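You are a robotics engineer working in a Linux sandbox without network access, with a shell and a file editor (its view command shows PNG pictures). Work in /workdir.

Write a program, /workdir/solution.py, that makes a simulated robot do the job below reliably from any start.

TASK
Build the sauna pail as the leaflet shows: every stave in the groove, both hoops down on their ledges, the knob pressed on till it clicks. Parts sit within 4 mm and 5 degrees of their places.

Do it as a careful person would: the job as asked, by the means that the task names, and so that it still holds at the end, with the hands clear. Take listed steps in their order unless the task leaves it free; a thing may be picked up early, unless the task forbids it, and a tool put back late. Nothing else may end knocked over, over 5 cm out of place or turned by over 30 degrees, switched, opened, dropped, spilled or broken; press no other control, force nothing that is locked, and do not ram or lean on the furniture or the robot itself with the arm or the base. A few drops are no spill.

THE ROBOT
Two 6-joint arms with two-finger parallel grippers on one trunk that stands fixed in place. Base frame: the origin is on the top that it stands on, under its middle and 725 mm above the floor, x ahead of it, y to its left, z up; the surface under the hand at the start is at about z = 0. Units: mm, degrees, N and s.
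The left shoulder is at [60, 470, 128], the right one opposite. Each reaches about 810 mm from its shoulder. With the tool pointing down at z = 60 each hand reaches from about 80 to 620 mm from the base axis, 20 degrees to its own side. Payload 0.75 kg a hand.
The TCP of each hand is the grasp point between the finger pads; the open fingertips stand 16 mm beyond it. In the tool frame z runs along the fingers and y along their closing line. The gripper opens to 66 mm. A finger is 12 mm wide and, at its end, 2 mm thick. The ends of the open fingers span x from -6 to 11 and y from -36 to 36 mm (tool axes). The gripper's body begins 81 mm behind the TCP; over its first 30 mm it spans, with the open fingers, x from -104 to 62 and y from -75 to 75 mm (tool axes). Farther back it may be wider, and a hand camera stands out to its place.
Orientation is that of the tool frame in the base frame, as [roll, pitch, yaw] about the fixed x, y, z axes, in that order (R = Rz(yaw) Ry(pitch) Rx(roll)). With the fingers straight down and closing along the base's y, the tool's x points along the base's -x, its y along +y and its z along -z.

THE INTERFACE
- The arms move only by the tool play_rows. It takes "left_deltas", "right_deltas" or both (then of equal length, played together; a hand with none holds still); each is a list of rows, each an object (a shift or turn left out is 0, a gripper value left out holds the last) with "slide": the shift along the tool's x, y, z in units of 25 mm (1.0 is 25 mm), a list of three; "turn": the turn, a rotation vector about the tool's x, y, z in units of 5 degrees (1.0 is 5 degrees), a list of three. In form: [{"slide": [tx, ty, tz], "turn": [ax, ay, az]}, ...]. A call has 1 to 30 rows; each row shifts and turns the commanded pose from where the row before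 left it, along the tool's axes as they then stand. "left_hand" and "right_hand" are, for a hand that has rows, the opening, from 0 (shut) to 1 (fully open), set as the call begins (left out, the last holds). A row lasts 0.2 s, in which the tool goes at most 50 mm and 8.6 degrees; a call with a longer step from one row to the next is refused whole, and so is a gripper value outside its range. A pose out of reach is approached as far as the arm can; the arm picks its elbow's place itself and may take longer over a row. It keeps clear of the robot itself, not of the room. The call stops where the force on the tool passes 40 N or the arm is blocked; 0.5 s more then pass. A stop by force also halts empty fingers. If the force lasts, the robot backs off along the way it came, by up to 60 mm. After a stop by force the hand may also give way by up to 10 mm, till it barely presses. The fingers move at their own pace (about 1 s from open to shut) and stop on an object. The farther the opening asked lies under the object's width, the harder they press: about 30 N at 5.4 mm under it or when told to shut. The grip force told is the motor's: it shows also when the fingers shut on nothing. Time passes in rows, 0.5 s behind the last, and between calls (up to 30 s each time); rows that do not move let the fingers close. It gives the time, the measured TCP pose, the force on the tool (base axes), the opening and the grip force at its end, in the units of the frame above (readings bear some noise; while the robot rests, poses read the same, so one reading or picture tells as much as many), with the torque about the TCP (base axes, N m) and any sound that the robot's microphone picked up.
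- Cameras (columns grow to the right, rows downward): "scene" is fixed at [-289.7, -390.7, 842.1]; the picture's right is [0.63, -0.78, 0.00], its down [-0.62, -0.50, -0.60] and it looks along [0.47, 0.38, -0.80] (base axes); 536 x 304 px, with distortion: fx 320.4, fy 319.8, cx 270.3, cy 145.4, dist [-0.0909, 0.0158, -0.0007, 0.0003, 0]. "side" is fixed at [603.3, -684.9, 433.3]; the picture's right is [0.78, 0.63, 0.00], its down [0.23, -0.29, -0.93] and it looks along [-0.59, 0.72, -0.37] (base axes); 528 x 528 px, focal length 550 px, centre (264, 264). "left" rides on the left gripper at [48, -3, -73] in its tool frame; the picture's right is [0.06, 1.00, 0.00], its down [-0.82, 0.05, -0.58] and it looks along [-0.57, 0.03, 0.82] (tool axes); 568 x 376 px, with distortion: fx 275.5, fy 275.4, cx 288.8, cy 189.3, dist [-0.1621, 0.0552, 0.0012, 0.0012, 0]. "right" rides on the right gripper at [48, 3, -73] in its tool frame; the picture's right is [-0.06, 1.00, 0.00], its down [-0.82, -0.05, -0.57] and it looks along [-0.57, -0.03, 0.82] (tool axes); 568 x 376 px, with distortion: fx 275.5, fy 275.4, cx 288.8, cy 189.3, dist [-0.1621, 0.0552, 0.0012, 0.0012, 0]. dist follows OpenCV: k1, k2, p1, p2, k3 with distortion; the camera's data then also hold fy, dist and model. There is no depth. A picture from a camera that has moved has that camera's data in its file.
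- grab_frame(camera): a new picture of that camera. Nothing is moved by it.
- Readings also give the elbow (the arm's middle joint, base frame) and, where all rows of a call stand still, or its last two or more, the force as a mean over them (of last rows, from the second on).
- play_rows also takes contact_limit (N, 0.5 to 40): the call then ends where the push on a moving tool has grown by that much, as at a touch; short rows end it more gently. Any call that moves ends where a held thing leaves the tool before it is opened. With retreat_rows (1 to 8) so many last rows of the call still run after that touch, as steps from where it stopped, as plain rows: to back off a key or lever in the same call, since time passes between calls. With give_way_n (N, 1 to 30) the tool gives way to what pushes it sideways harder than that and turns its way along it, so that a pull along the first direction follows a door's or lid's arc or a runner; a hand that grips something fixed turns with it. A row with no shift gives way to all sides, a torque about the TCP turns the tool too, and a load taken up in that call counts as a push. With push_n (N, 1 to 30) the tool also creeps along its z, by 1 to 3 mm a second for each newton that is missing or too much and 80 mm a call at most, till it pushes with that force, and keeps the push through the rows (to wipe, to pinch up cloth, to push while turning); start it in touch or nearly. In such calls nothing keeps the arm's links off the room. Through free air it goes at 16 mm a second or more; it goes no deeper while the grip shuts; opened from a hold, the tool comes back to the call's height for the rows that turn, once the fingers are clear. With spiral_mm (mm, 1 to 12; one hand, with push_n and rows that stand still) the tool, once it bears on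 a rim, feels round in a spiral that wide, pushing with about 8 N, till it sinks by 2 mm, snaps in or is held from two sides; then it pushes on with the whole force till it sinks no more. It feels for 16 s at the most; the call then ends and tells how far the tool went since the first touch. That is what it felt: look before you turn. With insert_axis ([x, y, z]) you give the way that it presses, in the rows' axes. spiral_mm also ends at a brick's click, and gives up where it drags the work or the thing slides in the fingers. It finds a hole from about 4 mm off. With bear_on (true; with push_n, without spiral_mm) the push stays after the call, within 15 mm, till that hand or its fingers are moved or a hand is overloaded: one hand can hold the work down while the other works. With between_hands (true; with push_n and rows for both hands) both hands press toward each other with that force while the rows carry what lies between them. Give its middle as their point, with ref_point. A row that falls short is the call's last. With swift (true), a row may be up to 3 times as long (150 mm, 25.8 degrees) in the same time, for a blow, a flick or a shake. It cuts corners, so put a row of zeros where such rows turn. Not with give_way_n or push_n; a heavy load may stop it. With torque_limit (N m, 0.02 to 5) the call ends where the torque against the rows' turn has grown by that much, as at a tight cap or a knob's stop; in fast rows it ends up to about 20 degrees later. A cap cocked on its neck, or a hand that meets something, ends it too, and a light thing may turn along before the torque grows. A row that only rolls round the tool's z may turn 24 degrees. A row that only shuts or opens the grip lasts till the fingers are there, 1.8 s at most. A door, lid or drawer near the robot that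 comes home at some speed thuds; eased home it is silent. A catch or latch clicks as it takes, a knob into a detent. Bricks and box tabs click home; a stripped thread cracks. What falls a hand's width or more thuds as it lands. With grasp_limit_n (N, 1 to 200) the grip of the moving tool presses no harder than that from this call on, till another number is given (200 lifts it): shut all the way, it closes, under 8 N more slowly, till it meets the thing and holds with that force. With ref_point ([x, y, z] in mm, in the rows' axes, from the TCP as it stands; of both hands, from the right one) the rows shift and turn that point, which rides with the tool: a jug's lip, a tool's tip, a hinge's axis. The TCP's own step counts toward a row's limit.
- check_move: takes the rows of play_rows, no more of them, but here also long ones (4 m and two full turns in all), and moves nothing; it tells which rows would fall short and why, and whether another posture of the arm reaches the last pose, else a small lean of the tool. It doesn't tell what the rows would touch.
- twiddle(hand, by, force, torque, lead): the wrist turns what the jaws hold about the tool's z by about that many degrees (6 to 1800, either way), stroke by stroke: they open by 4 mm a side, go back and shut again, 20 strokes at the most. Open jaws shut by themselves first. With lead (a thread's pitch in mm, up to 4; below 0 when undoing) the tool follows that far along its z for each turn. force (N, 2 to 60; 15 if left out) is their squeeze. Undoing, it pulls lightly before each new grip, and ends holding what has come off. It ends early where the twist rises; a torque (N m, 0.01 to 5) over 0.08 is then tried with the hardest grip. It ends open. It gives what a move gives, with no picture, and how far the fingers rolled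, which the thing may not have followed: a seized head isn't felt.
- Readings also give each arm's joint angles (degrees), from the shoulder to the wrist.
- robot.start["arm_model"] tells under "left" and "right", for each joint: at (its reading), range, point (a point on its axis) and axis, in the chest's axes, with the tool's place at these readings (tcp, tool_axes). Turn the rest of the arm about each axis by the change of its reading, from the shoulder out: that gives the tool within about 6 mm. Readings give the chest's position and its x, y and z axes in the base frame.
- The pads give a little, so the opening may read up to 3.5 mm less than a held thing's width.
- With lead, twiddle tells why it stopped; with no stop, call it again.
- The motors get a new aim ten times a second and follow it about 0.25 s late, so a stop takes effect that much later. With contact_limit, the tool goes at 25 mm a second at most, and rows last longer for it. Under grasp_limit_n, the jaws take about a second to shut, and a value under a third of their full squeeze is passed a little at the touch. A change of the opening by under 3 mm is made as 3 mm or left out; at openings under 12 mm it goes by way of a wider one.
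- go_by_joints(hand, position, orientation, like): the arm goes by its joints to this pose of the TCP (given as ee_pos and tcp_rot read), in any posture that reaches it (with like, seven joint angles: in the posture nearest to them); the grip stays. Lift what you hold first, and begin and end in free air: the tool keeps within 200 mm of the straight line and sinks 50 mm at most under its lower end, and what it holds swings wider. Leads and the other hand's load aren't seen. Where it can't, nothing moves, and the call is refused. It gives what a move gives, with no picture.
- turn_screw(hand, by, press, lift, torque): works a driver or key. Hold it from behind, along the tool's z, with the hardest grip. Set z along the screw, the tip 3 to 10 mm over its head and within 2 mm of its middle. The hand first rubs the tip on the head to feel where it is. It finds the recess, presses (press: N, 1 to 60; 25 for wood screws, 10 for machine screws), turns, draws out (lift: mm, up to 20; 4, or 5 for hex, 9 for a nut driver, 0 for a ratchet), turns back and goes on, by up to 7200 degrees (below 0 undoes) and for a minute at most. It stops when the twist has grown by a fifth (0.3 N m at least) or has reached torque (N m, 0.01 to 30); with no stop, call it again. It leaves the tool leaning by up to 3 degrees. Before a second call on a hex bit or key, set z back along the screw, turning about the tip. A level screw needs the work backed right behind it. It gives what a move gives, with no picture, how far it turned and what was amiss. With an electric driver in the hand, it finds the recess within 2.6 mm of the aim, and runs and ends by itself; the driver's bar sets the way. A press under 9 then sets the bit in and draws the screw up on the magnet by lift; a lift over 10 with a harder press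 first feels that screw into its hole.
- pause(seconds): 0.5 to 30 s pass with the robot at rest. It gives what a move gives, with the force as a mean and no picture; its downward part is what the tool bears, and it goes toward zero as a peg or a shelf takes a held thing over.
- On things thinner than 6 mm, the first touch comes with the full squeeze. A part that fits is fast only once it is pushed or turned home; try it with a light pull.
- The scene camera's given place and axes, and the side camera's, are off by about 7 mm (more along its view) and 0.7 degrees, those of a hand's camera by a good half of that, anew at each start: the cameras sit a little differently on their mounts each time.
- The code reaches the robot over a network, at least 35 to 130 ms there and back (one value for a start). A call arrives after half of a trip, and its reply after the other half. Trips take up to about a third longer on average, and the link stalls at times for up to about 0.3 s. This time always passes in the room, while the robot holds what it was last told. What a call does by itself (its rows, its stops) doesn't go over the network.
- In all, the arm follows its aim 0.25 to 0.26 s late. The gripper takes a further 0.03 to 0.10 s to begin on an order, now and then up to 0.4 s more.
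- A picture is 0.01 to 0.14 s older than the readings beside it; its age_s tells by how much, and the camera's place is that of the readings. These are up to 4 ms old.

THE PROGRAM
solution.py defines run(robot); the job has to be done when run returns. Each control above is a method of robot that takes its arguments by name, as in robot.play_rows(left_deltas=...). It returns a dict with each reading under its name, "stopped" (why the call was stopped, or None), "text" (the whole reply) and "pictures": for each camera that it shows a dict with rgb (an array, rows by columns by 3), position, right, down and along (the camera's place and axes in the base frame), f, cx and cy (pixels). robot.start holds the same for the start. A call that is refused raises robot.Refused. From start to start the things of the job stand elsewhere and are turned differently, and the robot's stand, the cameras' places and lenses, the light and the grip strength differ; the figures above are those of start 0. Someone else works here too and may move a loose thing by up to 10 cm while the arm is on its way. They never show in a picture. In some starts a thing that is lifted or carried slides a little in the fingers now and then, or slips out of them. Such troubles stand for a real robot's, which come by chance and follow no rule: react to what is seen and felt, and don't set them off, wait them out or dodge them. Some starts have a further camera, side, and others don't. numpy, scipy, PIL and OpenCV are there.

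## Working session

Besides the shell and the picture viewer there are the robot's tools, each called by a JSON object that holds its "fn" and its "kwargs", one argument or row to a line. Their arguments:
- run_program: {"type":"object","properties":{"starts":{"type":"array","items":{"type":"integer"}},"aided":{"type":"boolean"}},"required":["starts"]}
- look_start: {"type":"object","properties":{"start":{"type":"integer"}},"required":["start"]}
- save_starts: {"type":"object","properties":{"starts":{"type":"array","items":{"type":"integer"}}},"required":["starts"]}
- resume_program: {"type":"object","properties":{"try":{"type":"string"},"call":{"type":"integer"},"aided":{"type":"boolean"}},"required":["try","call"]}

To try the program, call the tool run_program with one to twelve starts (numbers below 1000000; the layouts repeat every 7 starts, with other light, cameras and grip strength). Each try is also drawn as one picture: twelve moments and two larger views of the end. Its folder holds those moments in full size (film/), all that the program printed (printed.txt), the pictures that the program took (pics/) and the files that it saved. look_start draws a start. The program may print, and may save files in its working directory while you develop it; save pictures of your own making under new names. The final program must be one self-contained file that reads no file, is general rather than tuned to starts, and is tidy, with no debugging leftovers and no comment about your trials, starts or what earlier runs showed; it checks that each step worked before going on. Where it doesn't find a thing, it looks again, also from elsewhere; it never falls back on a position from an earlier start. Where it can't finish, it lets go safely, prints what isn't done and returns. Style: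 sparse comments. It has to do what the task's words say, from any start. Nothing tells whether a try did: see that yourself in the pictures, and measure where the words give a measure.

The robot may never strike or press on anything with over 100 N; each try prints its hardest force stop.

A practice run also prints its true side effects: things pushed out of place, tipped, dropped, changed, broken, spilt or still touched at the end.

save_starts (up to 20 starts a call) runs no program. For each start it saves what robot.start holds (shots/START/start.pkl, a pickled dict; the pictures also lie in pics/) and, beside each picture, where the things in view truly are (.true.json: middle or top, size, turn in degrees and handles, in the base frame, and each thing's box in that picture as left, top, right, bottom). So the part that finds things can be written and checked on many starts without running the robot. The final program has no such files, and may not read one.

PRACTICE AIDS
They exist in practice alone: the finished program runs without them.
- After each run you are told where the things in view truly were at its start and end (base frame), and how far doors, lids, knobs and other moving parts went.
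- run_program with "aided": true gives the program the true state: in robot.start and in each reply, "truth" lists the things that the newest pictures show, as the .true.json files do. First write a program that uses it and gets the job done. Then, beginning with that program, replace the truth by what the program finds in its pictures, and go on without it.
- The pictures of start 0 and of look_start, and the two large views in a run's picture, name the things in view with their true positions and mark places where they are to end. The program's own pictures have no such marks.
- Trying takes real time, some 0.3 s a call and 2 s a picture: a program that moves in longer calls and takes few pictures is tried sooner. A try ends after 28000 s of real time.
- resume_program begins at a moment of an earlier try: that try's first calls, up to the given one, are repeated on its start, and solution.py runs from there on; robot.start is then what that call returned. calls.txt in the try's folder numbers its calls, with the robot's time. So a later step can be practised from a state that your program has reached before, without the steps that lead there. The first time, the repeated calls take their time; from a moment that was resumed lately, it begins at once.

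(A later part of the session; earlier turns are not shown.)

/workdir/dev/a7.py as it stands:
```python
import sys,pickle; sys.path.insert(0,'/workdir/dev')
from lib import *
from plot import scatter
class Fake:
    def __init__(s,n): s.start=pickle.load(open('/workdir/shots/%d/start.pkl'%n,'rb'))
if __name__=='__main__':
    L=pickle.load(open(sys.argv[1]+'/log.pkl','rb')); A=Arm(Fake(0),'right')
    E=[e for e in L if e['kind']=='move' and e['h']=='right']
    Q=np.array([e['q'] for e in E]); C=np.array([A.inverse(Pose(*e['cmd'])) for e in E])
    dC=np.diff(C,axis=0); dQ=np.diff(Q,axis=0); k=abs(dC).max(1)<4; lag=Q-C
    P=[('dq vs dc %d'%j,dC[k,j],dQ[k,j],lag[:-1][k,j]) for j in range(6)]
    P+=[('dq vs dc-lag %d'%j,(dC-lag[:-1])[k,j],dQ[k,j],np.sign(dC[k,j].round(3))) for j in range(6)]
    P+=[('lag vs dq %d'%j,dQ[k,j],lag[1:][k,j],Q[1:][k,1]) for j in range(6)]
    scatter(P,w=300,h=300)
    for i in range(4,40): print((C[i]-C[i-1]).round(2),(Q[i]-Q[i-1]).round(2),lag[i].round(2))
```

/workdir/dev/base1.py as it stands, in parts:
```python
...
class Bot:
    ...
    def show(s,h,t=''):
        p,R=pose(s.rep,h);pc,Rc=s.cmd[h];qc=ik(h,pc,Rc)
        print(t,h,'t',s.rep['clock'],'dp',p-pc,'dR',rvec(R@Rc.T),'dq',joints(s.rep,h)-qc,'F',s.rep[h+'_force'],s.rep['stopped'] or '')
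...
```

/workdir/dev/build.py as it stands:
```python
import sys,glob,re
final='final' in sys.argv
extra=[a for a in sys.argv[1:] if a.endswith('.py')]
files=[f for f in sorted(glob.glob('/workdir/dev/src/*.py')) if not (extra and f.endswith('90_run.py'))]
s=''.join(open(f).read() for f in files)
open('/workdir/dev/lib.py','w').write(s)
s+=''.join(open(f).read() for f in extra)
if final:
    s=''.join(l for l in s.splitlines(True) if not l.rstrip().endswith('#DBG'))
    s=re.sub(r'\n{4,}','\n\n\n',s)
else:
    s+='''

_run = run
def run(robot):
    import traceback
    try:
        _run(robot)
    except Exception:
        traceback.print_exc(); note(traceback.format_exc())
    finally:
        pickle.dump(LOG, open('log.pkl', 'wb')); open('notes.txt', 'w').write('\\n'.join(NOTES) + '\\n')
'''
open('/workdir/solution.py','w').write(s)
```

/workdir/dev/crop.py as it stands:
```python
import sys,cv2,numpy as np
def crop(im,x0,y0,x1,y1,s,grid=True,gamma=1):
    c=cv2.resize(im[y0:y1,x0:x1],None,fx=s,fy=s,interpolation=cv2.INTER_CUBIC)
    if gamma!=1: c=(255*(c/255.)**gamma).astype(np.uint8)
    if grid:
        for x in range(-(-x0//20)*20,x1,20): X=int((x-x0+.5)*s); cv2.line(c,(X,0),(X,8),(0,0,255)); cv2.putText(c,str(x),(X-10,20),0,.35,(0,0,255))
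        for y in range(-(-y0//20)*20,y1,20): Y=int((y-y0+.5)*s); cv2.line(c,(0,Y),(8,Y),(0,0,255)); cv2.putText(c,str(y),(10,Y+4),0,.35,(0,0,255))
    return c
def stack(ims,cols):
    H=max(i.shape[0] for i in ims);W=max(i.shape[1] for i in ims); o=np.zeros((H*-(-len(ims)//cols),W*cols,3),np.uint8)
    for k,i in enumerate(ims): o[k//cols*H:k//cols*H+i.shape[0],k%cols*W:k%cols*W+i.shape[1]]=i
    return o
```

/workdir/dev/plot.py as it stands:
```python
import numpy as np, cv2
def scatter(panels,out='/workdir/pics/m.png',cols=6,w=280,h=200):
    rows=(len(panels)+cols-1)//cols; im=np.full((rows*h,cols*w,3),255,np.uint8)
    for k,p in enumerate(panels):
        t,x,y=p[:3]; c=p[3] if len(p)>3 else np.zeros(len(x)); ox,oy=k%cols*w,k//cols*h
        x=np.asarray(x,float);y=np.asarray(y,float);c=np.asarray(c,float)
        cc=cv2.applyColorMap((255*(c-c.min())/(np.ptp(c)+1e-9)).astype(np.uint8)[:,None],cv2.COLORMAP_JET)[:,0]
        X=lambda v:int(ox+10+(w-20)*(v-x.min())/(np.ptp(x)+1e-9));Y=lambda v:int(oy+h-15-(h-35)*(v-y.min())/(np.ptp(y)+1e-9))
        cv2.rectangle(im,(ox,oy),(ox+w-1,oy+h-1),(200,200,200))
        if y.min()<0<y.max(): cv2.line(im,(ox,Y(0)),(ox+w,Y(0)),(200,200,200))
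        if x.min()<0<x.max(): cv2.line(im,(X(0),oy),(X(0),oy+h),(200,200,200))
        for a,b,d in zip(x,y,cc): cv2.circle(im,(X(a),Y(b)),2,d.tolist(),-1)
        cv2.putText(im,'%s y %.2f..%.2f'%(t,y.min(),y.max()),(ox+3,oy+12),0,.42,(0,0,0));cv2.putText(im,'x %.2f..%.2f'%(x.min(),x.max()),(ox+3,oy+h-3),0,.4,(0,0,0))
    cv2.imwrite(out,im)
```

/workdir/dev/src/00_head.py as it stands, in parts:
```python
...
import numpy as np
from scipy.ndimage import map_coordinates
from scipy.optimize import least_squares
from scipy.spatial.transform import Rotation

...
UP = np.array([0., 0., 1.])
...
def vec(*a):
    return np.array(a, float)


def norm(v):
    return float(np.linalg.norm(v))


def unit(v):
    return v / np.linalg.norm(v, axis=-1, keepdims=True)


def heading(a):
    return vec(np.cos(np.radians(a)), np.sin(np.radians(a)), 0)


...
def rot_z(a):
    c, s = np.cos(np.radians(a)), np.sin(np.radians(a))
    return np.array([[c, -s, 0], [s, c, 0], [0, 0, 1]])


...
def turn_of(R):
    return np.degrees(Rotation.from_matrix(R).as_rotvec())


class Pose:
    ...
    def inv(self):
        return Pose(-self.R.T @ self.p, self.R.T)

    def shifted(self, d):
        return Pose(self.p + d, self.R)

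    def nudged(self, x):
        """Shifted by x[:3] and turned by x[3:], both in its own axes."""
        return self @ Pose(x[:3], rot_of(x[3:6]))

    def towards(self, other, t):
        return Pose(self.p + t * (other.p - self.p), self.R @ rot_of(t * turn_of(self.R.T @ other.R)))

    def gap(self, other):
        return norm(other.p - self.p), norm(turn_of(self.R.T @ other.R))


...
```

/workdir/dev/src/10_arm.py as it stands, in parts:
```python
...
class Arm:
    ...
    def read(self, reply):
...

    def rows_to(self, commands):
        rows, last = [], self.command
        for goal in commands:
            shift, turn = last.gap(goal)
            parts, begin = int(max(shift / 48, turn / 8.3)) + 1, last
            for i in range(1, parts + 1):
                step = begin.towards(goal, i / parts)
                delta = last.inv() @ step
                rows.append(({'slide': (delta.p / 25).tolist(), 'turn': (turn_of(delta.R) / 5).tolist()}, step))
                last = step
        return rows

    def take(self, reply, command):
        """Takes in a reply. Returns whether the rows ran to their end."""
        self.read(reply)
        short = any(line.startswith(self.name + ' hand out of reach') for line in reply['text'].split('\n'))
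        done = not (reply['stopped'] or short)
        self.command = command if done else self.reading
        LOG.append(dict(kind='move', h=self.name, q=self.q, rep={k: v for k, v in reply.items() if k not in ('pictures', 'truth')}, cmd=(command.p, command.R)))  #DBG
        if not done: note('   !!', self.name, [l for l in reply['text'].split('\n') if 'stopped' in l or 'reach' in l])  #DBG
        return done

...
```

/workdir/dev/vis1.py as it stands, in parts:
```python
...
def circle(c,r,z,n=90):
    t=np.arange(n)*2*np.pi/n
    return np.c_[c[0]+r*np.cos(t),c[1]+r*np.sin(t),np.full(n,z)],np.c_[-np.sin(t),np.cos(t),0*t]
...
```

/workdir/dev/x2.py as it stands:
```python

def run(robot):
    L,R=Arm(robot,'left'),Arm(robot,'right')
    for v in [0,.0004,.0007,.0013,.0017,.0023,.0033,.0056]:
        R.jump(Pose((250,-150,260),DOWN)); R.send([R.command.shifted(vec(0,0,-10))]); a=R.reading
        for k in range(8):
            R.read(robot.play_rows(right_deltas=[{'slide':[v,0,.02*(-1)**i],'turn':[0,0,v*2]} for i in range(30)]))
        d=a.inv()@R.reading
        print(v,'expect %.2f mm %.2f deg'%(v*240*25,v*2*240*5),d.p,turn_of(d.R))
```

```bash
cd /workdir; for d in runs/002_start3 runs/003_start0 runs/005_start0 runs/006_start3 runs/007_start0; do echo == $d; ls $d; wc $d/printed.txt; done; head -c 2500 runs/006_start3/printed.txt; echo; head -c 3500 runs/007_start0/printed.txt
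```

```text
== runs/002_start3
pics
== runs/003_start0
calls.txt
film
film.png
log.pkl
pics
printed.txt
solution.py
  48  491 3001 runs/003_start0/printed.txt
== runs/005_start0
K.pkl
calls.txt
film
film.png
log.pkl
pics
printed.txt
solution.py
0 0 0 runs/005_start0/printed.txt
== runs/006_start3
K.pkl
calls.txt
film
film.png
pics
printed.txt
solution.py
  13  250 1296 runs/006_start3/printed.txt
== runs/007_start0
calls.txt
film
film.png
log.pkl
pics
printed.txt
solution.py
  25  854 4246 runs/007_start0/printed.txt
0 15  160   100   120   130   150   160   180 
0 60  140   100   120   130   150   160   180 
0 120   80   100   120   130   150   160   180 
0 240   90   100   120   130   150   160   230t
25 15  140    10    30    50    60    80    90 
25 60  130    10    30    50    60    80    90 
25 120    0    20    30    50    60    80   230t
25 240    0    20    30    50    60   230j  230j
(75, -27, 60) right hand would fall short: row 1 (row 1: the arm would meet the robot's body; short by 144.0 mm and 0.0 degrees; no clear posture reaches the last pose from here; it does with the tool turned by [0.0, 30.0, 0.0] degrees about the base axes)
(0, -117, 20) right hand would fall short: row 1 (row 1: the arm would meet the robot's body; short by 196.0 mm and 0.0 degrees; no clear posture reaches the last pose from here)
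(60, -130, 20) right hand would fall short: row 1 (row 1: the arm would meet the robot's body; short by 129.0 mm and 0.0 degrees; no clear posture reaches the last pose from here; it does with the tool turned by [0.0, 30.0, 0.0] degrees about the base axes)
(23, -170, 20) right hand would fall short: row 1 (row 1: the arm would meet the robot's body; short by 158.0 mm and 0.0 degrees; no clear posture reaches the last pose from here)
(110, -260, 20) every row is in reach

z40 39.9 right t 453.9 dp [ 0.1 -1.9 -0.1] dR [-0.1 -0.   0.2] dq [-0.33 -0.02  0.03 -0.1  -0.01 -0.43] F [1.6, -0.2, 7.4] 
z30 29.9 right t 455.0 dp [ 0.6 -1.6 -0.1] dR [-0.1 -0.1  0.2] dq [-0.33  0.04 -0.06 -0.1   0.02 -0.43] F [2.3, 0.1, 7.8] 
z20 20.6 right t 456.2 dp [ 0.8 -1.9  0.6] dR [-0.1 -0.1  0.2] dq [-0.33  0.02 -0.08 -0.1   0.06 -0.43] F [2.6, -0.3, 8.2] 
z15 15.9 right t 457.4 dp [ 0.9 -1.7  0.9] dR [-0.1 -0.1  0.2] dq [-0.33 -0.07 -0.21 -0.1   0.18 -0.43] F [1.6, 0.2, 11.6] 
z10 15.6 right t 458.6 dp [ 0.9 -1.7  5.6] dR [-0.1 -0.1  0.1] dq [-0.33 -0.78 -0.43 -0.1   1.11 -0.43] F [-2.3, -0.9, 29.4] 
z5 16.3 right t 459.5 dp [ 0.9  0.1 11.3] dR [ 0.  -0.3  0.2] dq [-0.03 -1.8  -0.73  0.    2.33 -0.23] F [-1.6, 0.5, -1.5] stopped in row 2 (right hand): the force on the tool passed its limit at 47 N (the readings are from after the stop); the commanded pose is now the measured one
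z0 15.9 right t 460.7 dp [ 2.1 -0.8 15.9] dR [ 0.  -0.6  0.1] dq [-0.13 -2.55 -1.01 -0.1   2.95 -0.23] F [0.2, 1.0, 16.8] 
z-5 15.5 right t 461.9 dp [ 2.1 -0.8 20.5] dR [ 0.  -0.7  0.1] dq [-0.13 -3.41 -1.17 -0.1   3.88 -0.23] F [-9.5, 1.3, 36.5] 
z-10 16.0 right t 462.7 dp [ 2.1 -0.7 26. ] dR [-0.1 -0.8  0.1] dq [-0.03 -4.48 -1.32 -0.3   5.   -0.03] F [-4.2, -1.4, 3.7] stopped in row 2 (right hand): the force on the tool passed its limit at 62 N (the readings are from after the stop); the commanded pose is now the measured one
z-20 15.6 right t 463.9 dp [ 2.1 -0.7 35.6] dR [-0.1 -0.9  0.1] dq [-0.03 -6.19 -1.75 -0.3   7.14  0.07] F [-10.7, -2.5, 36.2] 
z-30 15.8 right t 464.9 dp [ 1.9 -1.1 45.8] dR [ 0.89 -0.71 -1.39] dq [-0.83 -8.06 -2.11  1.2   9.47 -0.33] F [-10.0, -2.2, 15.9] stopped in row 2 (right hand): the force on the tool passed its limit at 65 N (the readings are from after the stop); the commanded pose is now the measured one
z-20 18.3 right t 466.1 dp [-2.3 -1.4 38.3] dR [ 0.   0.3 -0.2] dq [-0.33 -6.79 -1.75  0.1   8.84 -0.23] F [0.0, -0.6, -11.5] 
z-10 28.0 right t 467.3 dp [-3.4 -1.5 38. ] dR [ 0.   0.4 -0.1] dq [-0.23 -6.48 -1.92  0.1   8.9  -0.23] F [-1.3, 0.2, -11.8] 
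z0 38.1 right t 468.4 dp [-2.6 -1.5 38.1] dR [ 0.   0.5 -0.1] dq [-0.23 -6.15 -2.31  0.1   8.95 -0.23] F [-0.1, -1.5, -11.6] 
z10 47.7 right t 469.6 dp [-3.1 -1.  37.7] dR [0.  0.5 0. ] dq [-0.13 -5.88 -2.53  0.1   8.91 -0.23] F [0.3, -0.8, -10.7] 
z20 57.5 right t 470.8 dp [-3.6 -0.9 37.5] dR [0.  0.5 0. ] dq [-0.13 -5.68 -2.58  0.1   8.76 -0.23] F [0.2, -0.8, -10.8] 
z40 78.2 right t 472.0 dp [-3.7 -1.1 38.2] dR [0.  0.5 0. ] dq [-0.13 -5.12 -3.17  0.1   8.79 -0.23] F [0.4, 0.6, -10.5] 
cl 76.1 right t 473.3 dp [ 0.  -0.4 86.1] dR [ 0.2 -0.8  0. ] dq [ -0.13 -12.98  -6.02   0.1   18.3   -0.23] F [-3.2, -0.8, -3.1] stopped in row 4 (right hand): the force on the tool changed by as much as was asked; the commanded pose now lies on the row's line, as far along as the tool got
['clock: 473.3', "right joints allow a turn about the tool's z of: [160.0, -180.0]", 'stops so far: 3, the hardest at 65 N', "stopped in row 4 (right hand): the force on the tool changed by as much as was asked; the commanded pose now lies on the row's line, as far along as the tool got"]
after right t 474.5 dp [-0.9 -0.3 -6.7] dR [-0.2  1.3 -0. ] dq [ 0.02  1.27  0.08  0.01 -0.13 -0.04] F [0.8, -0.9, -10.0] 
 right t 475.5 dp [ 0.6 -0.5  1.8] dR [-0.1 -0.2 -0.1] dq [-0.03 -0.26 -0.12 -0.1   0.27  0.07] F [1.9, 0.6, 7.5] 
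 right t 476.5 dp [ 0.5 -0.5  0.8] dR [-0.  -0.2 -0.1] dq [-0.03 -0.16  0.wc: runs/002_start3/printed.txt: No such file or directory
```

```bash
cd /workdir; sed -n '/^def run/,$p' runs/006_start3/solution.py | head -50; python3 - <<'E'
import sys,pickle; sys.path.insert(0,'/workdir/dev')
K=pickle.load(open('runs/005_start0/K.pkl','rb')); print(type(K),len(K)); print(K[:3] if isinstance(K,list) else list(K.items())[:3])
E
sed -n '/^def run/,$p' runs/005_start0/solution.py | head -40
```

```text
def run(robot):
    b=Bot(robot)
    h='right'
    b.abs('left',[330,400,300],DOWN)
    b.abs(h,[220,-220,250],DOWN)
    out=[]
    for tilt in [0,25]:
      for z in [15,60,120,240]:
        row=[]
        for y in [-330,-270,-200,-120,-60,0,60]:
            R=Ry(tilt)@DOWN
            xs=[230,210]+list(range(190,-90,-10))
            P=[(np.array([x,y,z*1.]),R) for x in xs]
            r=robot.check_move(**{h+'_deltas':rows_of([b.cmd[h]]+P)})
            m=re.findall(r'row (\d+): ([^;]*);',r['text']); out.append(r['text'])
            row.append('%4d%s'%(xs[int(m[0][0])-1],m[0][1][:1] if 'body' not in m[0][1] else ' ') if m else '  ok ')
        print(tilt,z,*row)
    for p in [(75,-27,60),(0,-117,20),(60,-130,20),(23,-170,20),(110,-260,20)]:
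        r=robot.check_move(**{h+'_deltas':rows_of([b.cmd[h],(np.array(p,float),DOWN)])}); print(p,r['text'])
    pickle.dump(out,open('K.pkl','wb'))
<class 'list'> 132
[('left', -90, -60, 140, {'stopped': None, 'text': "left hand would fall short: row 3, 4, 5, 6, 7, 8, 9, 10, 11, 12, 13, 14, 15, 16, 17, 18, 19, 20, 21, 22, 23 (row 3: the arm would meet the robot's body; short by 25.0 mm and 0.0 degrees; no clear posture reaches the last pose from here)", 'left hand would fall short': "row 3, 4, 5, 6, 7, 8, 9, 10, 11, 12, 13, 14, 15, 16, 17, 18, 19, 20, 21, 22, 23 (row 3: the arm would meet the robot's body; short by 25.0 mm and 0.0 degrees; no clear posture reaches the last pose from here)", 'pictures': {}}), ('left', -90, -60, 240, {'stopped': None, 'text': 'left hand would fall short: row 1, 2, 3, 4, 5, 6, 7, 8, 9, 10, 11, 12, 13, 14, 15, 16, 17, 18, 19, 20, 21, 22, 23 (row 1: the arm is stretched; short by 32.0 mm and 14.0 degrees; no clear posture reaches the last pose from here)', 'left hand would fall short': 'row 1, 2, 3, 4, 5, 6, 7, 8, 9, 10, 11, 12, 13, 14, 15, 16, 17, 18, 19, 20, 21, 22, 23 (row 1: the arm is stretched; short by 32.0 mm and 14.0 degrees; no clear posture reaches the last pose from here)', 'pictures': {}}), ('left', -90, 0, 140, {'stopped': None, 'text': "left hand would fall short: row 3, 4, 5, 6, 7, 8, 9, 10, 11, 12, 13, 14, 15, 16, 17, 18, 19, 20, 21, 22, 23 (row 3: the arm would meet the robot's body; short by 10.0 mm and 0.0 degrees; no clear posture reaches the last pose from here)", 'left hand would fall short': "row 3, 4, 5, 6, 7, 8, 9, 10, 11, 12, 13, 14, 15, 16, 17, 18, 19, 20, 21, 22, 23 (row 3: the arm would meet the robot's body; short by 10.0 mm and 0.0 degrees; no clear posture reaches the last pose from here)", 'pictures': {}})]
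def run(robot):
    b=Bot(robot)
    rng=np.random.default_rng(1)
    K=[]
    try:
      for h in ['left','right']:
        o='right' if h=='left' else 'left'
        b.abs(o,[330,400*SIDE[o],300],DOWN)
        b.abs(h,[220,120*SIDE[h],260],DOWN)
        b.line(h,[220,40*SIDE[h],200])
        for yaw in range(-90,211,30):
          for y in [-60,0,60]:
            for z in [140,240]:
                R=Rz(yaw*SIDE[h])@DOWN
                p0,R0=b.cmd[h]
                P=[(np.array([230,y,z*1.]),Rz(yaw*SIDE[h]/2)@DOWN),(np.array([200,y,z*1.]),R)]+[(np.array([x,y,z*1.]),R) for x in range(160,-1,-8)]
                r=robot.check_move(**{h+'_deltas':rows_of([b.cmd[h]]+P)})
                K.append((h,yaw,y,z,{k:v for k,v in r.items() if k!='truth'}))
        for k in range(16):
            while True:
                p=np.array([rng.uniform(170,300),SIDE[h]*rng.uniform(-30,330),rng.uniform(130,290)]); R=Rz(rng.uniform(-60,60)*1)@Ry(rng.uniform(-10,10))@Rx(rng.uniform(-10,10))@DOWN
                if abs(p[1])>70 and p[2]<260: continue
                if ok(ik(h,p,R),8): break
            if abs(p[1])>70 or abs(b.cmd[h][0][1])>70:
                b.line(h,[220,90*SIDE[h],265],DOWN,step=35)
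            b.jmove(h,p,R); b.line(h,p,R,hold=3)
            for j in range(6):
                q=ik(h,*b.cmd[h])+rng.uniform(-1,1,6)*rng.choice([.5,1.5])
                b.play(h,[fk(h,q)]*3)
        b.line(h,[220,100*SIDE[h],265],DOWN)
    finally:
        pickle.dump(LOG, open('log.pkl','wb')); pickle.dump(K, open('K.pkl','wb'))
```

```bash
cd /workdir; python3 - <<'E'
import sys; sys.path.insert(0,'dev')
from crop import *
rd=lambda n:cv2.imread('runs/008_start0/pics/%s.png'%n)
ims=[crop(rd('%d_right'%n),0,110,568,376,1.5,gamma=.5) for n in [309,311,314,318]]
ims+=[crop(rd('309_right'),150,120,256,180,8,gamma=.5),crop(rd('309_right'),350,110,456,170,8,gamma=.5)]
import glob
mx=np.max([cv2.imread(f) for f in sorted(glob.glob('runs/004_start0/pics/*_left.png'))],0)
ims+=[crop(mx,170,120,276,180,8,gamma=.5),crop(mx,0,110,568,376,1.5,gamma=.5)]
cv2.imwrite('pics/m.png',stack(ims,2))
E
```

```text
(no output)
```

View /workdir/pics/m.png

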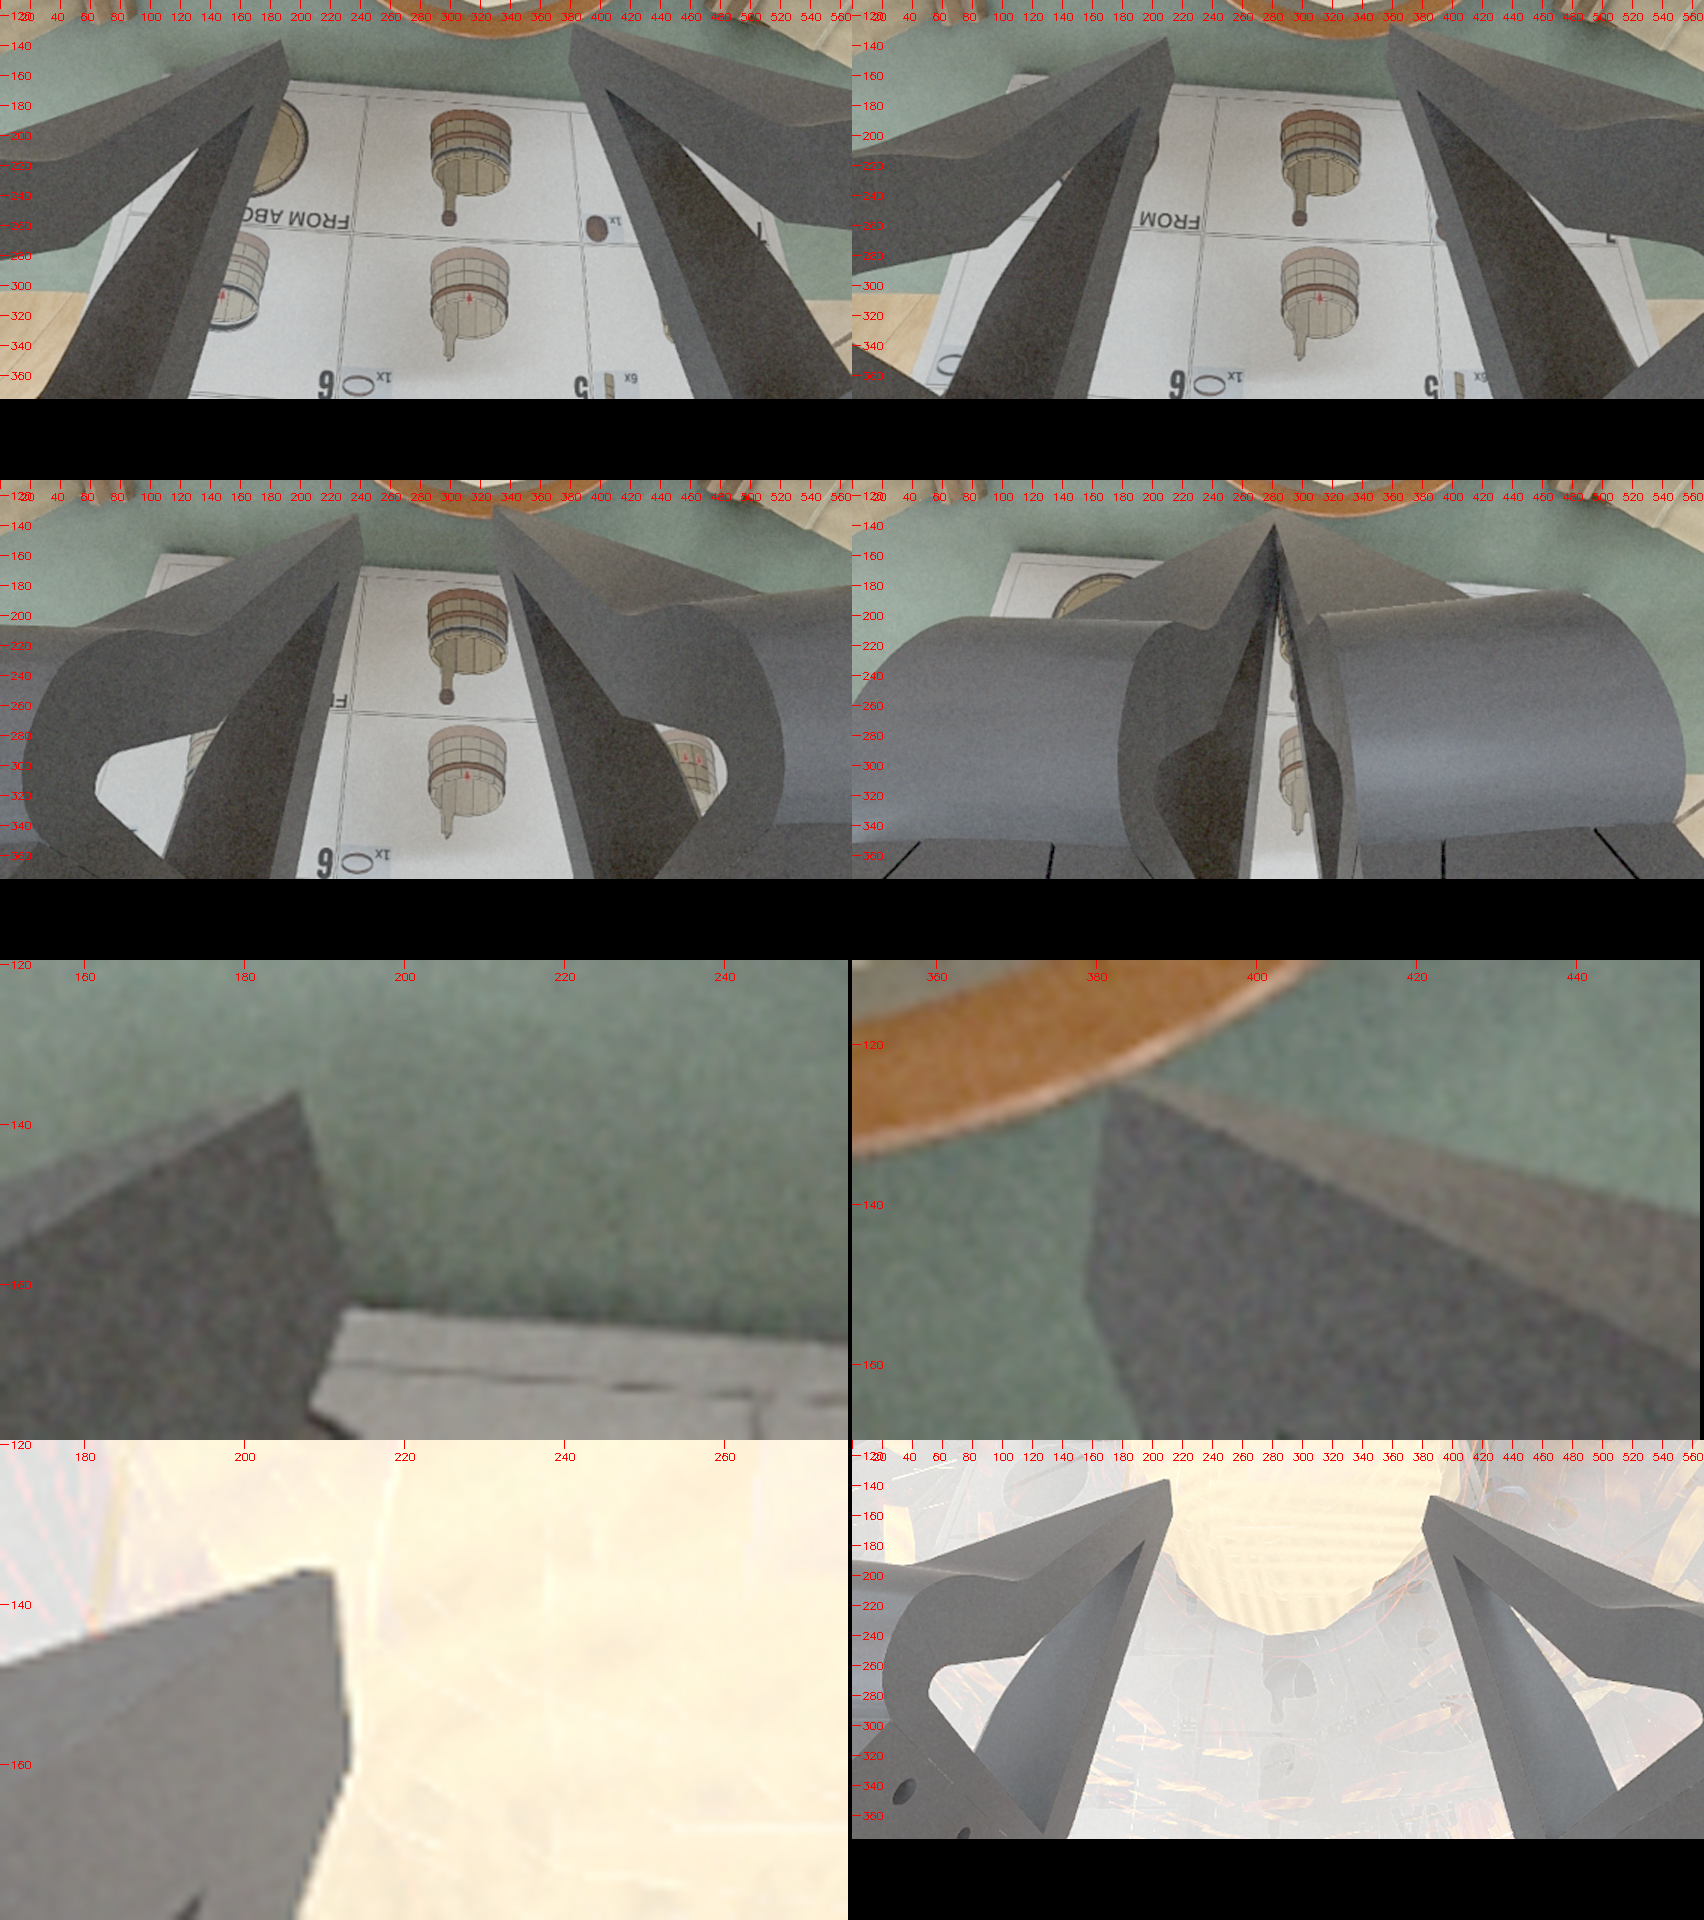

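```bash
cd /workdir; python3 - <<'E'
s=open('dev/src/10_arm.py').read()
old=s[s.index('    def rows_to(self'):s.index('    def take(self')]
new='''    def rows_to(self, commands):
        """Rows in the steps that the robot rounds them to, each with the commanded pose it leads to."""
        rows, last = [], self.command
        for goal in commands:
            shift, turn = last.gap(goal)
            parts, begin = int(max(shift / 48, turn / 8.3)) + 1, last
            for i in range(1, parts + 1):
                delta = last.inv() @ begin.towards(goal, i / parts)
                step = np.r_[delta.p.round(1), turn_of(delta.R).round(2)]
                last = last.nudged(step)
                rows.append(({'slide': (step[:3] / 25).tolist(), 'turn': (step[3:] / 5).tolist()}, last))
        return rows

'''
s=s.replace(old,new)
open('dev/src/10_arm.py','w').write(s)
s=open('dev/src/00_head.py').read()
s=s.replace('''from scipy.ndimage import map_coordinates
from scipy.optimize import least_squares
''','''from scipy.spatial import ConvexHull
''')
open('dev/src/00_head.py','w').write(s)
E
cat > dev/src/20_view.py <<'E'


# ---------------------------------------------------------------- pictures

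def picture_pose(picture):
    axes = np.array([picture['right'], picture['down'], picture['along']], float).T
    return Pose(picture['position'], Rotation.from_matrix(axes).as_matrix())


def sample(image, uv):
    flat = np.asarray(uv, np.float32).reshape(-1, 2)
    grid = np.resize(flat, (len(flat) // 1024 + 1, 1024, 2)) if len(flat) else np.zeros((1, 1, 2), np.float32)
    values = cv2.remap(image, grid, None, cv2.INTER_LINEAR, borderMode=cv2.BORDER_REPLICATE)
    return values.reshape(-1, *image.shape[2:])[:len(flat)].reshape(*uv.shape[:-1], *image.shape[2:])


class View:
    def __init__(self, picture):
        self.rgb = np.asarray(picture['rgb'], np.float32)
        self.pose = picture_pose(picture)
        self.focal = vec(picture['f'], picture.get('fy', picture['f']))
        self.middle = vec(picture['cx'], picture['cy'])
        self.dist = vec(*picture.get('dist', [0] * 5))
        self.size = vec(self.rgb.shape[1], self.rgb.shape[0])
        self.smooth = cv2.GaussianBlur(self.rgb, (0, 0), .7)
        self.fingers = []

    def project(self, points, pose=None):
        pose = pose or self.pose
        c = (np.asarray(points) - pose.p) @ pose.R
        z = np.maximum(c[..., 2], 1.)
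        x, y = c[..., 0] / z, c[..., 1] / z
        r = np.minimum(x * x + y * y, 3.)
        k1, k2, p1, p2, k3 = self.dist
        d = 1 + r * (k1 + r * (k2 + r * k3))
        return self.middle + self.focal * np.stack([x * d + 2 * p1 * x * y + p2 * (r + 2 * x * x),
                                                    y * d + p1 * (r + 2 * y * y) + 2 * p2 * x * y], -1)

    def inside(self, uv, margin=3):
        return np.all((uv > margin) & (uv < self.size - 1 - margin), axis=-1)

    def hidden(self, points, others=()):
        mask = ~self.inside(self.project(points))
        for shape, pose in [*self.fingers, *others]:
            back = pose.inv()
            mask[~mask] = shape.hides(back(points[~mask]), back(self.pose.p), shape.margin)
        return mask


class Shape:
    """Points on a thing's edges with the two faces that meet there, and the convex blocks that it is made of."""

    def __init__(self, *hulls, pitch=4., lit=False, margin=.8):
        self.margin, self.lit = margin, lit
        self.rows = np.zeros((0, 4, 3))
        hulls = [ConvexHull(corners) for corners in hulls]
        self.blocks = [np.unique(hull.equations.round(4), axis=0) for hull in hulls]
        for hull in hulls:
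            for i, facet in enumerate(hull.simplices):
                for k, j in enumerate(hull.neighbors[i]):
                    faces = hull.equations[[i, j], :3]
                    if i < j and faces[0] @ faces[1] < .9999:
                        self.add_line(*hull.points[np.delete(facet, k)], *faces, pitch)
        for block in self.blocks:
            point, _, first, second = self.rows.transpose(1, 0, 2)
            covered = [((point + .3 * (a - 1.5 * b)) @ block[:, :3].T + block[:, 3]).max(1) < 0
                       for a, b in ((first, second), (second, first))]
            self.rows = self.rows[~(covered[0] | covered[1]) | ((first * second).sum(1) > .6)]

    def add_line(self, a, b, first, second, pitch):
        n = max(1, round(norm(b - a) / pitch))
        rows = [[a + (b - a) * (i + .5) / n, unit(b - a), first, second] for i in range(n)]
        self.rows = np.concatenate([self.rows, rows])

    def add_circle(self, radius, z, outward, upward, pitch=5.):
        for a in np.linspace(0, 360, round(2 * np.pi * radius / pitch), endpoint=False):
            row = [radius * heading(a) + z * UP, heading(a + 90), upward * UP, outward * heading(a)]
            self.rows = np.concatenate([self.rows, [row]])

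    def hides(self, points, eye, margin):
        mask = np.zeros(len(points), bool)
        for block in self.blocks:
            near, far = points @ block[:, :3].T + block[:, 3] - margin, block[:, :3] @ eye + block[:, 3] - margin
            t = near / (near - far + 1e-9)
            enter, leave = np.where(near > 0, t, 0).max(1), np.where(far > 0, t, 1).min(1)
            mask |= (enter < leave) & ~((near > 0) & (far > 0)).any(1)
        return mask


class Outline:
    """The edges of a shape that a view should show."""

    def __init__(self, view, shape, pose, others=(), above=-np.inf):
        self.view = view
        point, tangent, first, second = shape.rows.transpose(1, 0, 2)
        eye = pose.inv()(view.pose.p)
        a, b = (unit(eye - point) * first).sum(1), (unit(eye - point) * second).sum(1)
        sharp = (first * second).sum(1) < .6
        keep = ((a * b < 0) | (sharp & (np.minimum(a, b) > .12))) & (pose(point)[:, 2] > above)
        keep[keep] = ~shape.hides(point[keep], eye, -.05)
        keep[keep] = ~view.hidden(pose(point[keep]), others)
        uv = view.project(pose(point))
        along = view.project(pose(point + .2 * tangent)) - uv
        keep &= np.linalg.norm(along, axis=1) > .03
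        self.points, uv, along = point[keep], uv[keep], unit(along[keep])
        self.across = along[:, ::-1] * (-1, 1)
        top = np.where((first[:, 2] > .9)[:, None], second, first)[keep]
        self.across *= np.sign(((view.project(pose(self.points + .2 * top)) - uv) * self.across).sum(1))[:, None]
        self.lit = shape.lit & (np.maximum(first[:, 2], second[:, 2]) > .9)[keep]

    def contrast(self, uv, half=1.):
        """Across each edge; faces that are lit from above count only where they are the brighter side."""
        shape = (-1,) + (1,) * (uv.ndim - 2)
        across = self.across.reshape(*shape, 2)
        step = sample(self.view.smooth, uv - half * across) - sample(self.view.smooth, uv + half * across)
        return np.where(self.lit.reshape(shape), step.sum(-1) / 3, np.linalg.norm(step, axis=-1) / 3 ** .5)

    def match(self, pose, reach):
        uv = self.view.project(pose(self.points))
        steps = np.arange(-reach - .5, reach + .6, .5)
        at, along = uv[:, None] + self.across[:, None] * steps[:, None], self.across[:, None, ::-1] * (-1, 1)
        c = sum(self.contrast(at + k * along) for k in (-1, 0, 1)) / 3
        low, mid, high = c[:, :-2], c[:, 1:-1], c[:, 2:]
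        merit = np.sqrt(np.maximum(mid, 0)) * ((mid >= low) & (mid > high)) * np.exp(-(steps[1:-1] / reach) ** 2)
        best = np.arange(len(uv)), merit.argmax(1)
        bend = np.minimum(low[best] - 2 * mid[best] + high[best], -1e-6)
        shift = steps[1:-1][best[1]] + np.clip(.25 * (low[best] - high[best]) / bend, -.5, .5)
        self.found = uv + self.across * shift[:, None]
        self.weight = np.clip((mid[best] - 4) / 20, 0, 1) * (merit[best] > 0)

    def misses(self, pose):
        return ((self.view.project(pose(self.points)) - self.found) * self.across).sum(1)


def solve(residuals, x, sigma, weight=1., scale=np.inf, rounds=4):
    """Robust least squares in which each unknown is also drawn to 0 by its sigma. Gives the covariance too."""
    x, prior = np.array(x, float), np.diag(1 / np.asarray(sigma, float) ** 2)
    for _ in range(rounds):
        r = residuals(x)
        J = np.array([residuals(x + d) - r for d in np.eye(len(x)) * .01]) / .01
        weighted = J * weight / (1 + (r / scale) ** 2)
        spread = np.linalg.inv(weighted @ J.T + prior)
        x -= spread @ (weighted @ r + prior @ x)
    return x, spread


class Fit:
    """A shape's pose fitted to its edges in the views. sigma: how well the guess is known, in its own axes."""

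    def __init__(self, views, shape, guess, sigma, others=(), above=-np.inf, reaches=(5, 3, 2, 1.5), start=None):
        x = np.zeros(6)
        if start:
            x = np.r_[(guess.inv() @ start).p, turn_of(guess.R.T @ start.R)]
        for reach in reaches:
            outlines = [Outline(view, shape, guess.nudged(x), others, above) for view in views]
            for outline in outlines:
                outline.match(guess.nudged(x), reach)
            weight = np.concatenate([outline.weight for outline in outlines])

            def misses(x):
                return np.concatenate([outline.misses(guess.nudged(x)) for outline in outlines])
            x, self.spread = solve(misses, x, sigma, 2 * weight, reach / 3, rounds=3)
        self.pose, self.outlines = guess.nudged(x), outlines
        self.count = int(((abs(misses(x)) < .8) & (weight > .15)).sum())
        self.share = self.count / max(len(weight), 1)

    def doubt(self, point=(0, 0, 0)):
        """Standard deviation of a point's place, along the shape's own axes."""
        J = np.hstack([np.eye(3), np.radians(np.cross(np.eye(3), point)).T])
        return np.sqrt(np.diag(J @ self.spread @ J.T))


def slid(view, shape, pose, span, others=(), above=-np.inf, turns=(0,)):
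    """The pose, shifted over the table and turned, at which the shape's edges have the most contrast."""
    outline = Outline(view, shape, pose, others, above)
    if not len(outline.points):
        return pose
    grain = norm(pose(outline.points.mean(0)) - view.pose.p) / view.focal[0]
    ticks = np.arange(-span, span + .01, max(2 * grain, span / 16))
    shifts = np.stack([*np.meshgrid(ticks, ticks), np.zeros((len(ticks),) * 2)], -1).reshape(-1, 3)
    best = []
    for turn in turns:
        turned = Pose(pose.p, rot_z(turn) @ pose.R)
        uv = view.project(turned(outline.points)[:, None] + shifts)
        score = (np.sqrt(np.clip(outline.contrast(uv, max(1.5, np.diff(ticks)[0] / grain * .7)), 0, 90))
                 * view.inside(uv)).mean(0)
        best.append((score.max(), turned.shifted(shifts[score.argmax()])))
    return max(best, key=lambda b: b[0])[1]
E
python3 dev/build.py dev/x2.py; cat shots/0/pics/000_left.json; ls shots/0/pics; python3 -c "
import pickle
s=pickle.load(open('/workdir/shots/0/start.pkl','rb')); p=s['pictures']['left']; print({k:v for k,v in p.items() if k!='rgb'})
L=pickle.load(open('/workdir/runs/008_start0/log.pkl','rb')); print([(i,e['h'],e['width']) for i,e in enumerate(L) if e['kind']=='pic'][:8])"
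```

```text
{"position": [239.2, 46.7, 334.6], "right": [-0.0593, 0.9982, 0.0114], "down": [0.8195, 0.0422, 0.5715], "along": [0.57, 0.0433, -0.8205], "f": 275.5, "cx": 288.8, "cy": 189.3, "fy": 275.4, "dist": [-0.1621, 0.0552, 0.0012, 0.0012, 0], "model": "radial", "age_s": 0.034}000_left.json
000_left.png
000_left.true.json
000_right.json
000_right.png
000_right.true.json
000_scene.json
000_scene.png
000_scene.true.json
000_side.json
000_side.png
000_side.true.json
{'position': array([239.2,  46.7, 334.6]), 'right': array([-0.0593,  0.9982,  0.0114]), 'down': array([0.8195, 0.0422, 0.5715]), 'along': array([ 0.57  ,  0.0433, -0.8205]), 'f': 275.5, 'cx': 288.8, 'cy': 189.3, 'fy': 275.4, 'dist': array([-0.1621,  0.0552,  0.0012,  0.0012,  0.    ]), 'model': 'radial', 'age_s': 0.034}
[(272, 'right', 66.0), (274, 'right', 50.0), (276, 'right', 30.0), (278, 'right', 10.0), (280, 'right', 0.0), (282, 'right', 66.0), (284, 'right', 66.0), (292, 'right', 36.0)]
```

```bash
cd /workdir; cat > dev/g3.py <<'E'
import sys,pickle; sys.path.insert(0,'/workdir/dev')
from a7 import *
from crop import stack
from scipy.optimize import least_squares
G=[]  # groups: (stated mount, [(view,width)])
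def rd(rep,h): return Pose(rep[h+'_ee_pos'],Rotation.from_euler('xyz',rep[h+'_tcp_rot'],degrees=True).as_matrix())
for n in range(20):
    s=Fake(n).start
    for h in ['left','right']:
        v=View(s['pictures'][h]); G.append([rd(s,h).inv()@v.pose,[(v,s[h+'_width'])],(n,h)])
for n in [0,2]:
    L=pickle.load(open('runs/004_start%d/log.pkl'%n,'rb'))
    for k,h in enumerate(['left','right']):
        P=[e['pic'] for e in L if e['kind']=='pic' and e['h']==h]
        v=View(dict(P[0],rgb=np.percentile([p['rgb'] for p in P],85,axis=0))); G[2*n+k][1]+=[(v,66.)]*2
L=pickle.load(open('runs/008_start0/log.pkl','rb'))
G[1][1]+=[(View(L[i]['pic']),L[i]['width']) for i in [272,274,276,278,280]]
def lines(g):
    A=vec(6,g[0],g[1]);B=vec(-6,g[0],g[1]); B2=vec(g[2],g[3],16); C=vec(g[4],g[5],-45); D=vec(g[6],g[7],16); E=vec(g[8],g[9],-25)
    return [(A,B,np.linspace(.2,.8,5)),(B2,C,np.linspace(.06,.9,20)),(D,E,np.linspace(.08,.9,14))]
def pts(g,w):
    P=[];T=[];S=[]
    for s in (1,-1):
        for k,(a,b,t) in enumerate(lines(g)):
            P.append((a+(b-a)*t[:,None]+[0,w/2,0])*[1,s,1]); T.append(np.tile(unit(b-a)*[1,s,1],(len(t),1))); S.append(np.full(len(t),s*(1 if k<2 else -1)))
    return np.vstack(P),np.vstack(T),np.concatenate(S)
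g=vec(0,16,-6,0,-22,2,6,2,21,22); X=np.zeros((len(G),6))
def ev(v,w,g,m,reach=None):
    P,T,S=pts(g,w); uv=v.project(P,m); t=unit(v.project(P+T*.2,m)-uv); n=t[:,::-1]*(-1,1)*S[:,None]
    return uv,n
def con(v,uv,n): 
    return (sample(v.smooth,uv+n)-sample(v.smooth,uv-n)).mean(-1)
def match(v,w,g,m,reach):
    uv,n=ev(v,w,g,m); st=np.arange(-reach,reach+.1,.25); c=con(v,uv[:,None]+n[:,None]*st[:,None],n[:,None])
    i=np.clip(c.argmax(1),1,len(st)-2); j=np.arange(len(i)); a,b,d=c[j,i-1],c[j,i],c[j,i+1]
    sh=st[i]+.25*np.clip(.5*(a-d)/np.minimum(a-2*b+d,-1e-6),-1,1)
    return uv+n*sh[:,None],n,np.clip((b-6)/25,0,1)*v.inside(uv)
# coarse
for k,(sm,V,_) in enumerate(G):
    t=np.arange(-8,8.1,1.5); best=[]
    for dx in t:
      for dy in t:
        for dz in t:
            m=sm.nudged(vec(dx,dy,dz,0,0,0)); v,w=V[-1] if k!=1 else V[1]; uv,n=ev(v,w,g,m)
            best.append((np.sqrt(np.clip(con(v,uv,3*n),0,60)).mean(),dx,dy,dz))
    X[k,:3]=max(best)[1:]
from scipy.sparse import lil_matrix
for reach in [14,10,6,4,3,2,2]:
    M=[[match(v,w,g,sm.nudged(X[k]),reach) for v,w in V] for k,(sm,V,_) in enumerate(G)]
    def rk(k,g,x):
        sm,V,_=G[k]; m=sm.nudged(x)
        return np.concatenate([((v.project(pts(g,w)[0],m)-f)*n).sum(1) for (v,w),(f,n,_) in zip(V,M[k])])
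    for it in range(3):
        N=10+6*len(G); H=np.zeros((N,N)); b=np.zeros(N); allr=[]
        for k in range(len(G)):
            z=np.r_[g,X[k]]; r=rk(k,g,X[k]); J=np.array([(rk(k,*np.split(z+d,[10]))-r)/.01 for d in np.eye(16)*.01])
            w=np.concatenate([m[2] for m in M[k]]); allr.append(abs(r[w>.3])); w=w/(1+(r/(reach/4))**2)
            ix=np.r_[np.arange(10),10+6*k+np.arange(6)]; H[np.ix_(ix,ix)]+=(J*w)@J.T; b[ix]+=(J*w)@r
        pr=np.r_[np.full(10,1e-2),np.tile([1/9]*3+[1/.16]*3,len(G))]; pr[1]=10
        d=np.linalg.solve(H+np.diag(pr),b+pr*np.r_[0,g[1]-16,np.zeros(8),X.ravel()]); g=g-d[:10]; X=X-d[10:].reshape(-1,6)
    print(reach,g,np.median(np.concatenate(allr)))
print(X.mean(0),X.std(0)); print(X[[0,1,4,5]]); print([round(float(np.median(a)),2) for a in allr])
ims=[]
for k,i in [(0,1),(1,5),(1,7),(7,0),(12,0),(23,0)]:
    sm,V,_=G[k]; v,w=V[i]; im=cv2.resize(v.rgb[100:].astype(np.uint8),None,fx=1.5,fy=1.5)
    for u in ev(v,w,g,sm.nudged(X[k]))[0]: cv2.circle(im,tuple(((u-[0,100])*1.5).round().astype(int).tolist()),1,(255,0,0),-1)
    ims.append(im[...,::-1])
cv2.imwrite('pics/m.png',stack(ims,2))
E
time python3 dev/g3.py
```

```text
14 [ -0.3   16.63  -1.57  -0.27 -21.44   4.7    7.3   18.48  24.57 -19.09] 0.5735771536962454
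10 [ -0.44  16.    -1.37  -0.11 -22.55   5.55   9.12  19.64  26.45  -4.83] 0.23862924098221255
6 [ -0.37  16.1   -1.74   0.04 -23.17   5.82   8.83  20.81  26.24  -5.81] 0.23063493631082765
4 [ -0.34  16.11  -1.74   0.02 -23.57   6.01   8.21  23.38  26.73  -6.3 ] 0.17960808689807184
3 [ -0.42  16.09  -1.67  -0.   -23.71   6.11   7.91  24.14  26.91  -5.83] 0.17686280608111615
2 [ -0.39  16.08  -1.58   0.01 -23.58   6.1    7.84  25.12  26.98  -6.35] 0.1657708631922766
2 [ -0.39  16.06  -1.52   0.   -23.68   6.17   7.75  26.89  27.2   -7.75] 0.15854814357582367
[ 0.23  0.04 -0.13 -0.    0.01  0.04] [3.   2.44 3.69 0.11 0.14 0.2 ]
[[-3.09 -1.79 -6.9  -0.21 -0.02  0.12]
 [ 2.94  1.18  5.45  0.08 -0.21 -0.07]
 [-0.21 -0.01 -7.88  0.04  0.1   0.12]
 [-3.72  0.92 -3.12 -0.02 -0.27  0.02]]
[0.12, 0.15, 0.21, 0.17, 0.15, 0.14, 0.16, 0.06, 0.14, 0.18, 0.14, 0.15, 0.21, 0.19, 0.16, 0.16, 0.11, 0.16, 0.16, 0.28, 0.15, 0.2, 0.18, 0.17, 0.16, 0.21, 0.15, 0.15, 0.16, 0.13, 0.15, 0.15, 0.15, 0.19, 0.14, 0.25, 0.18, 0.19, 0.13, 0.23]
real	0m37.222s
user	0m36.134s
sys	0m0.830s
```

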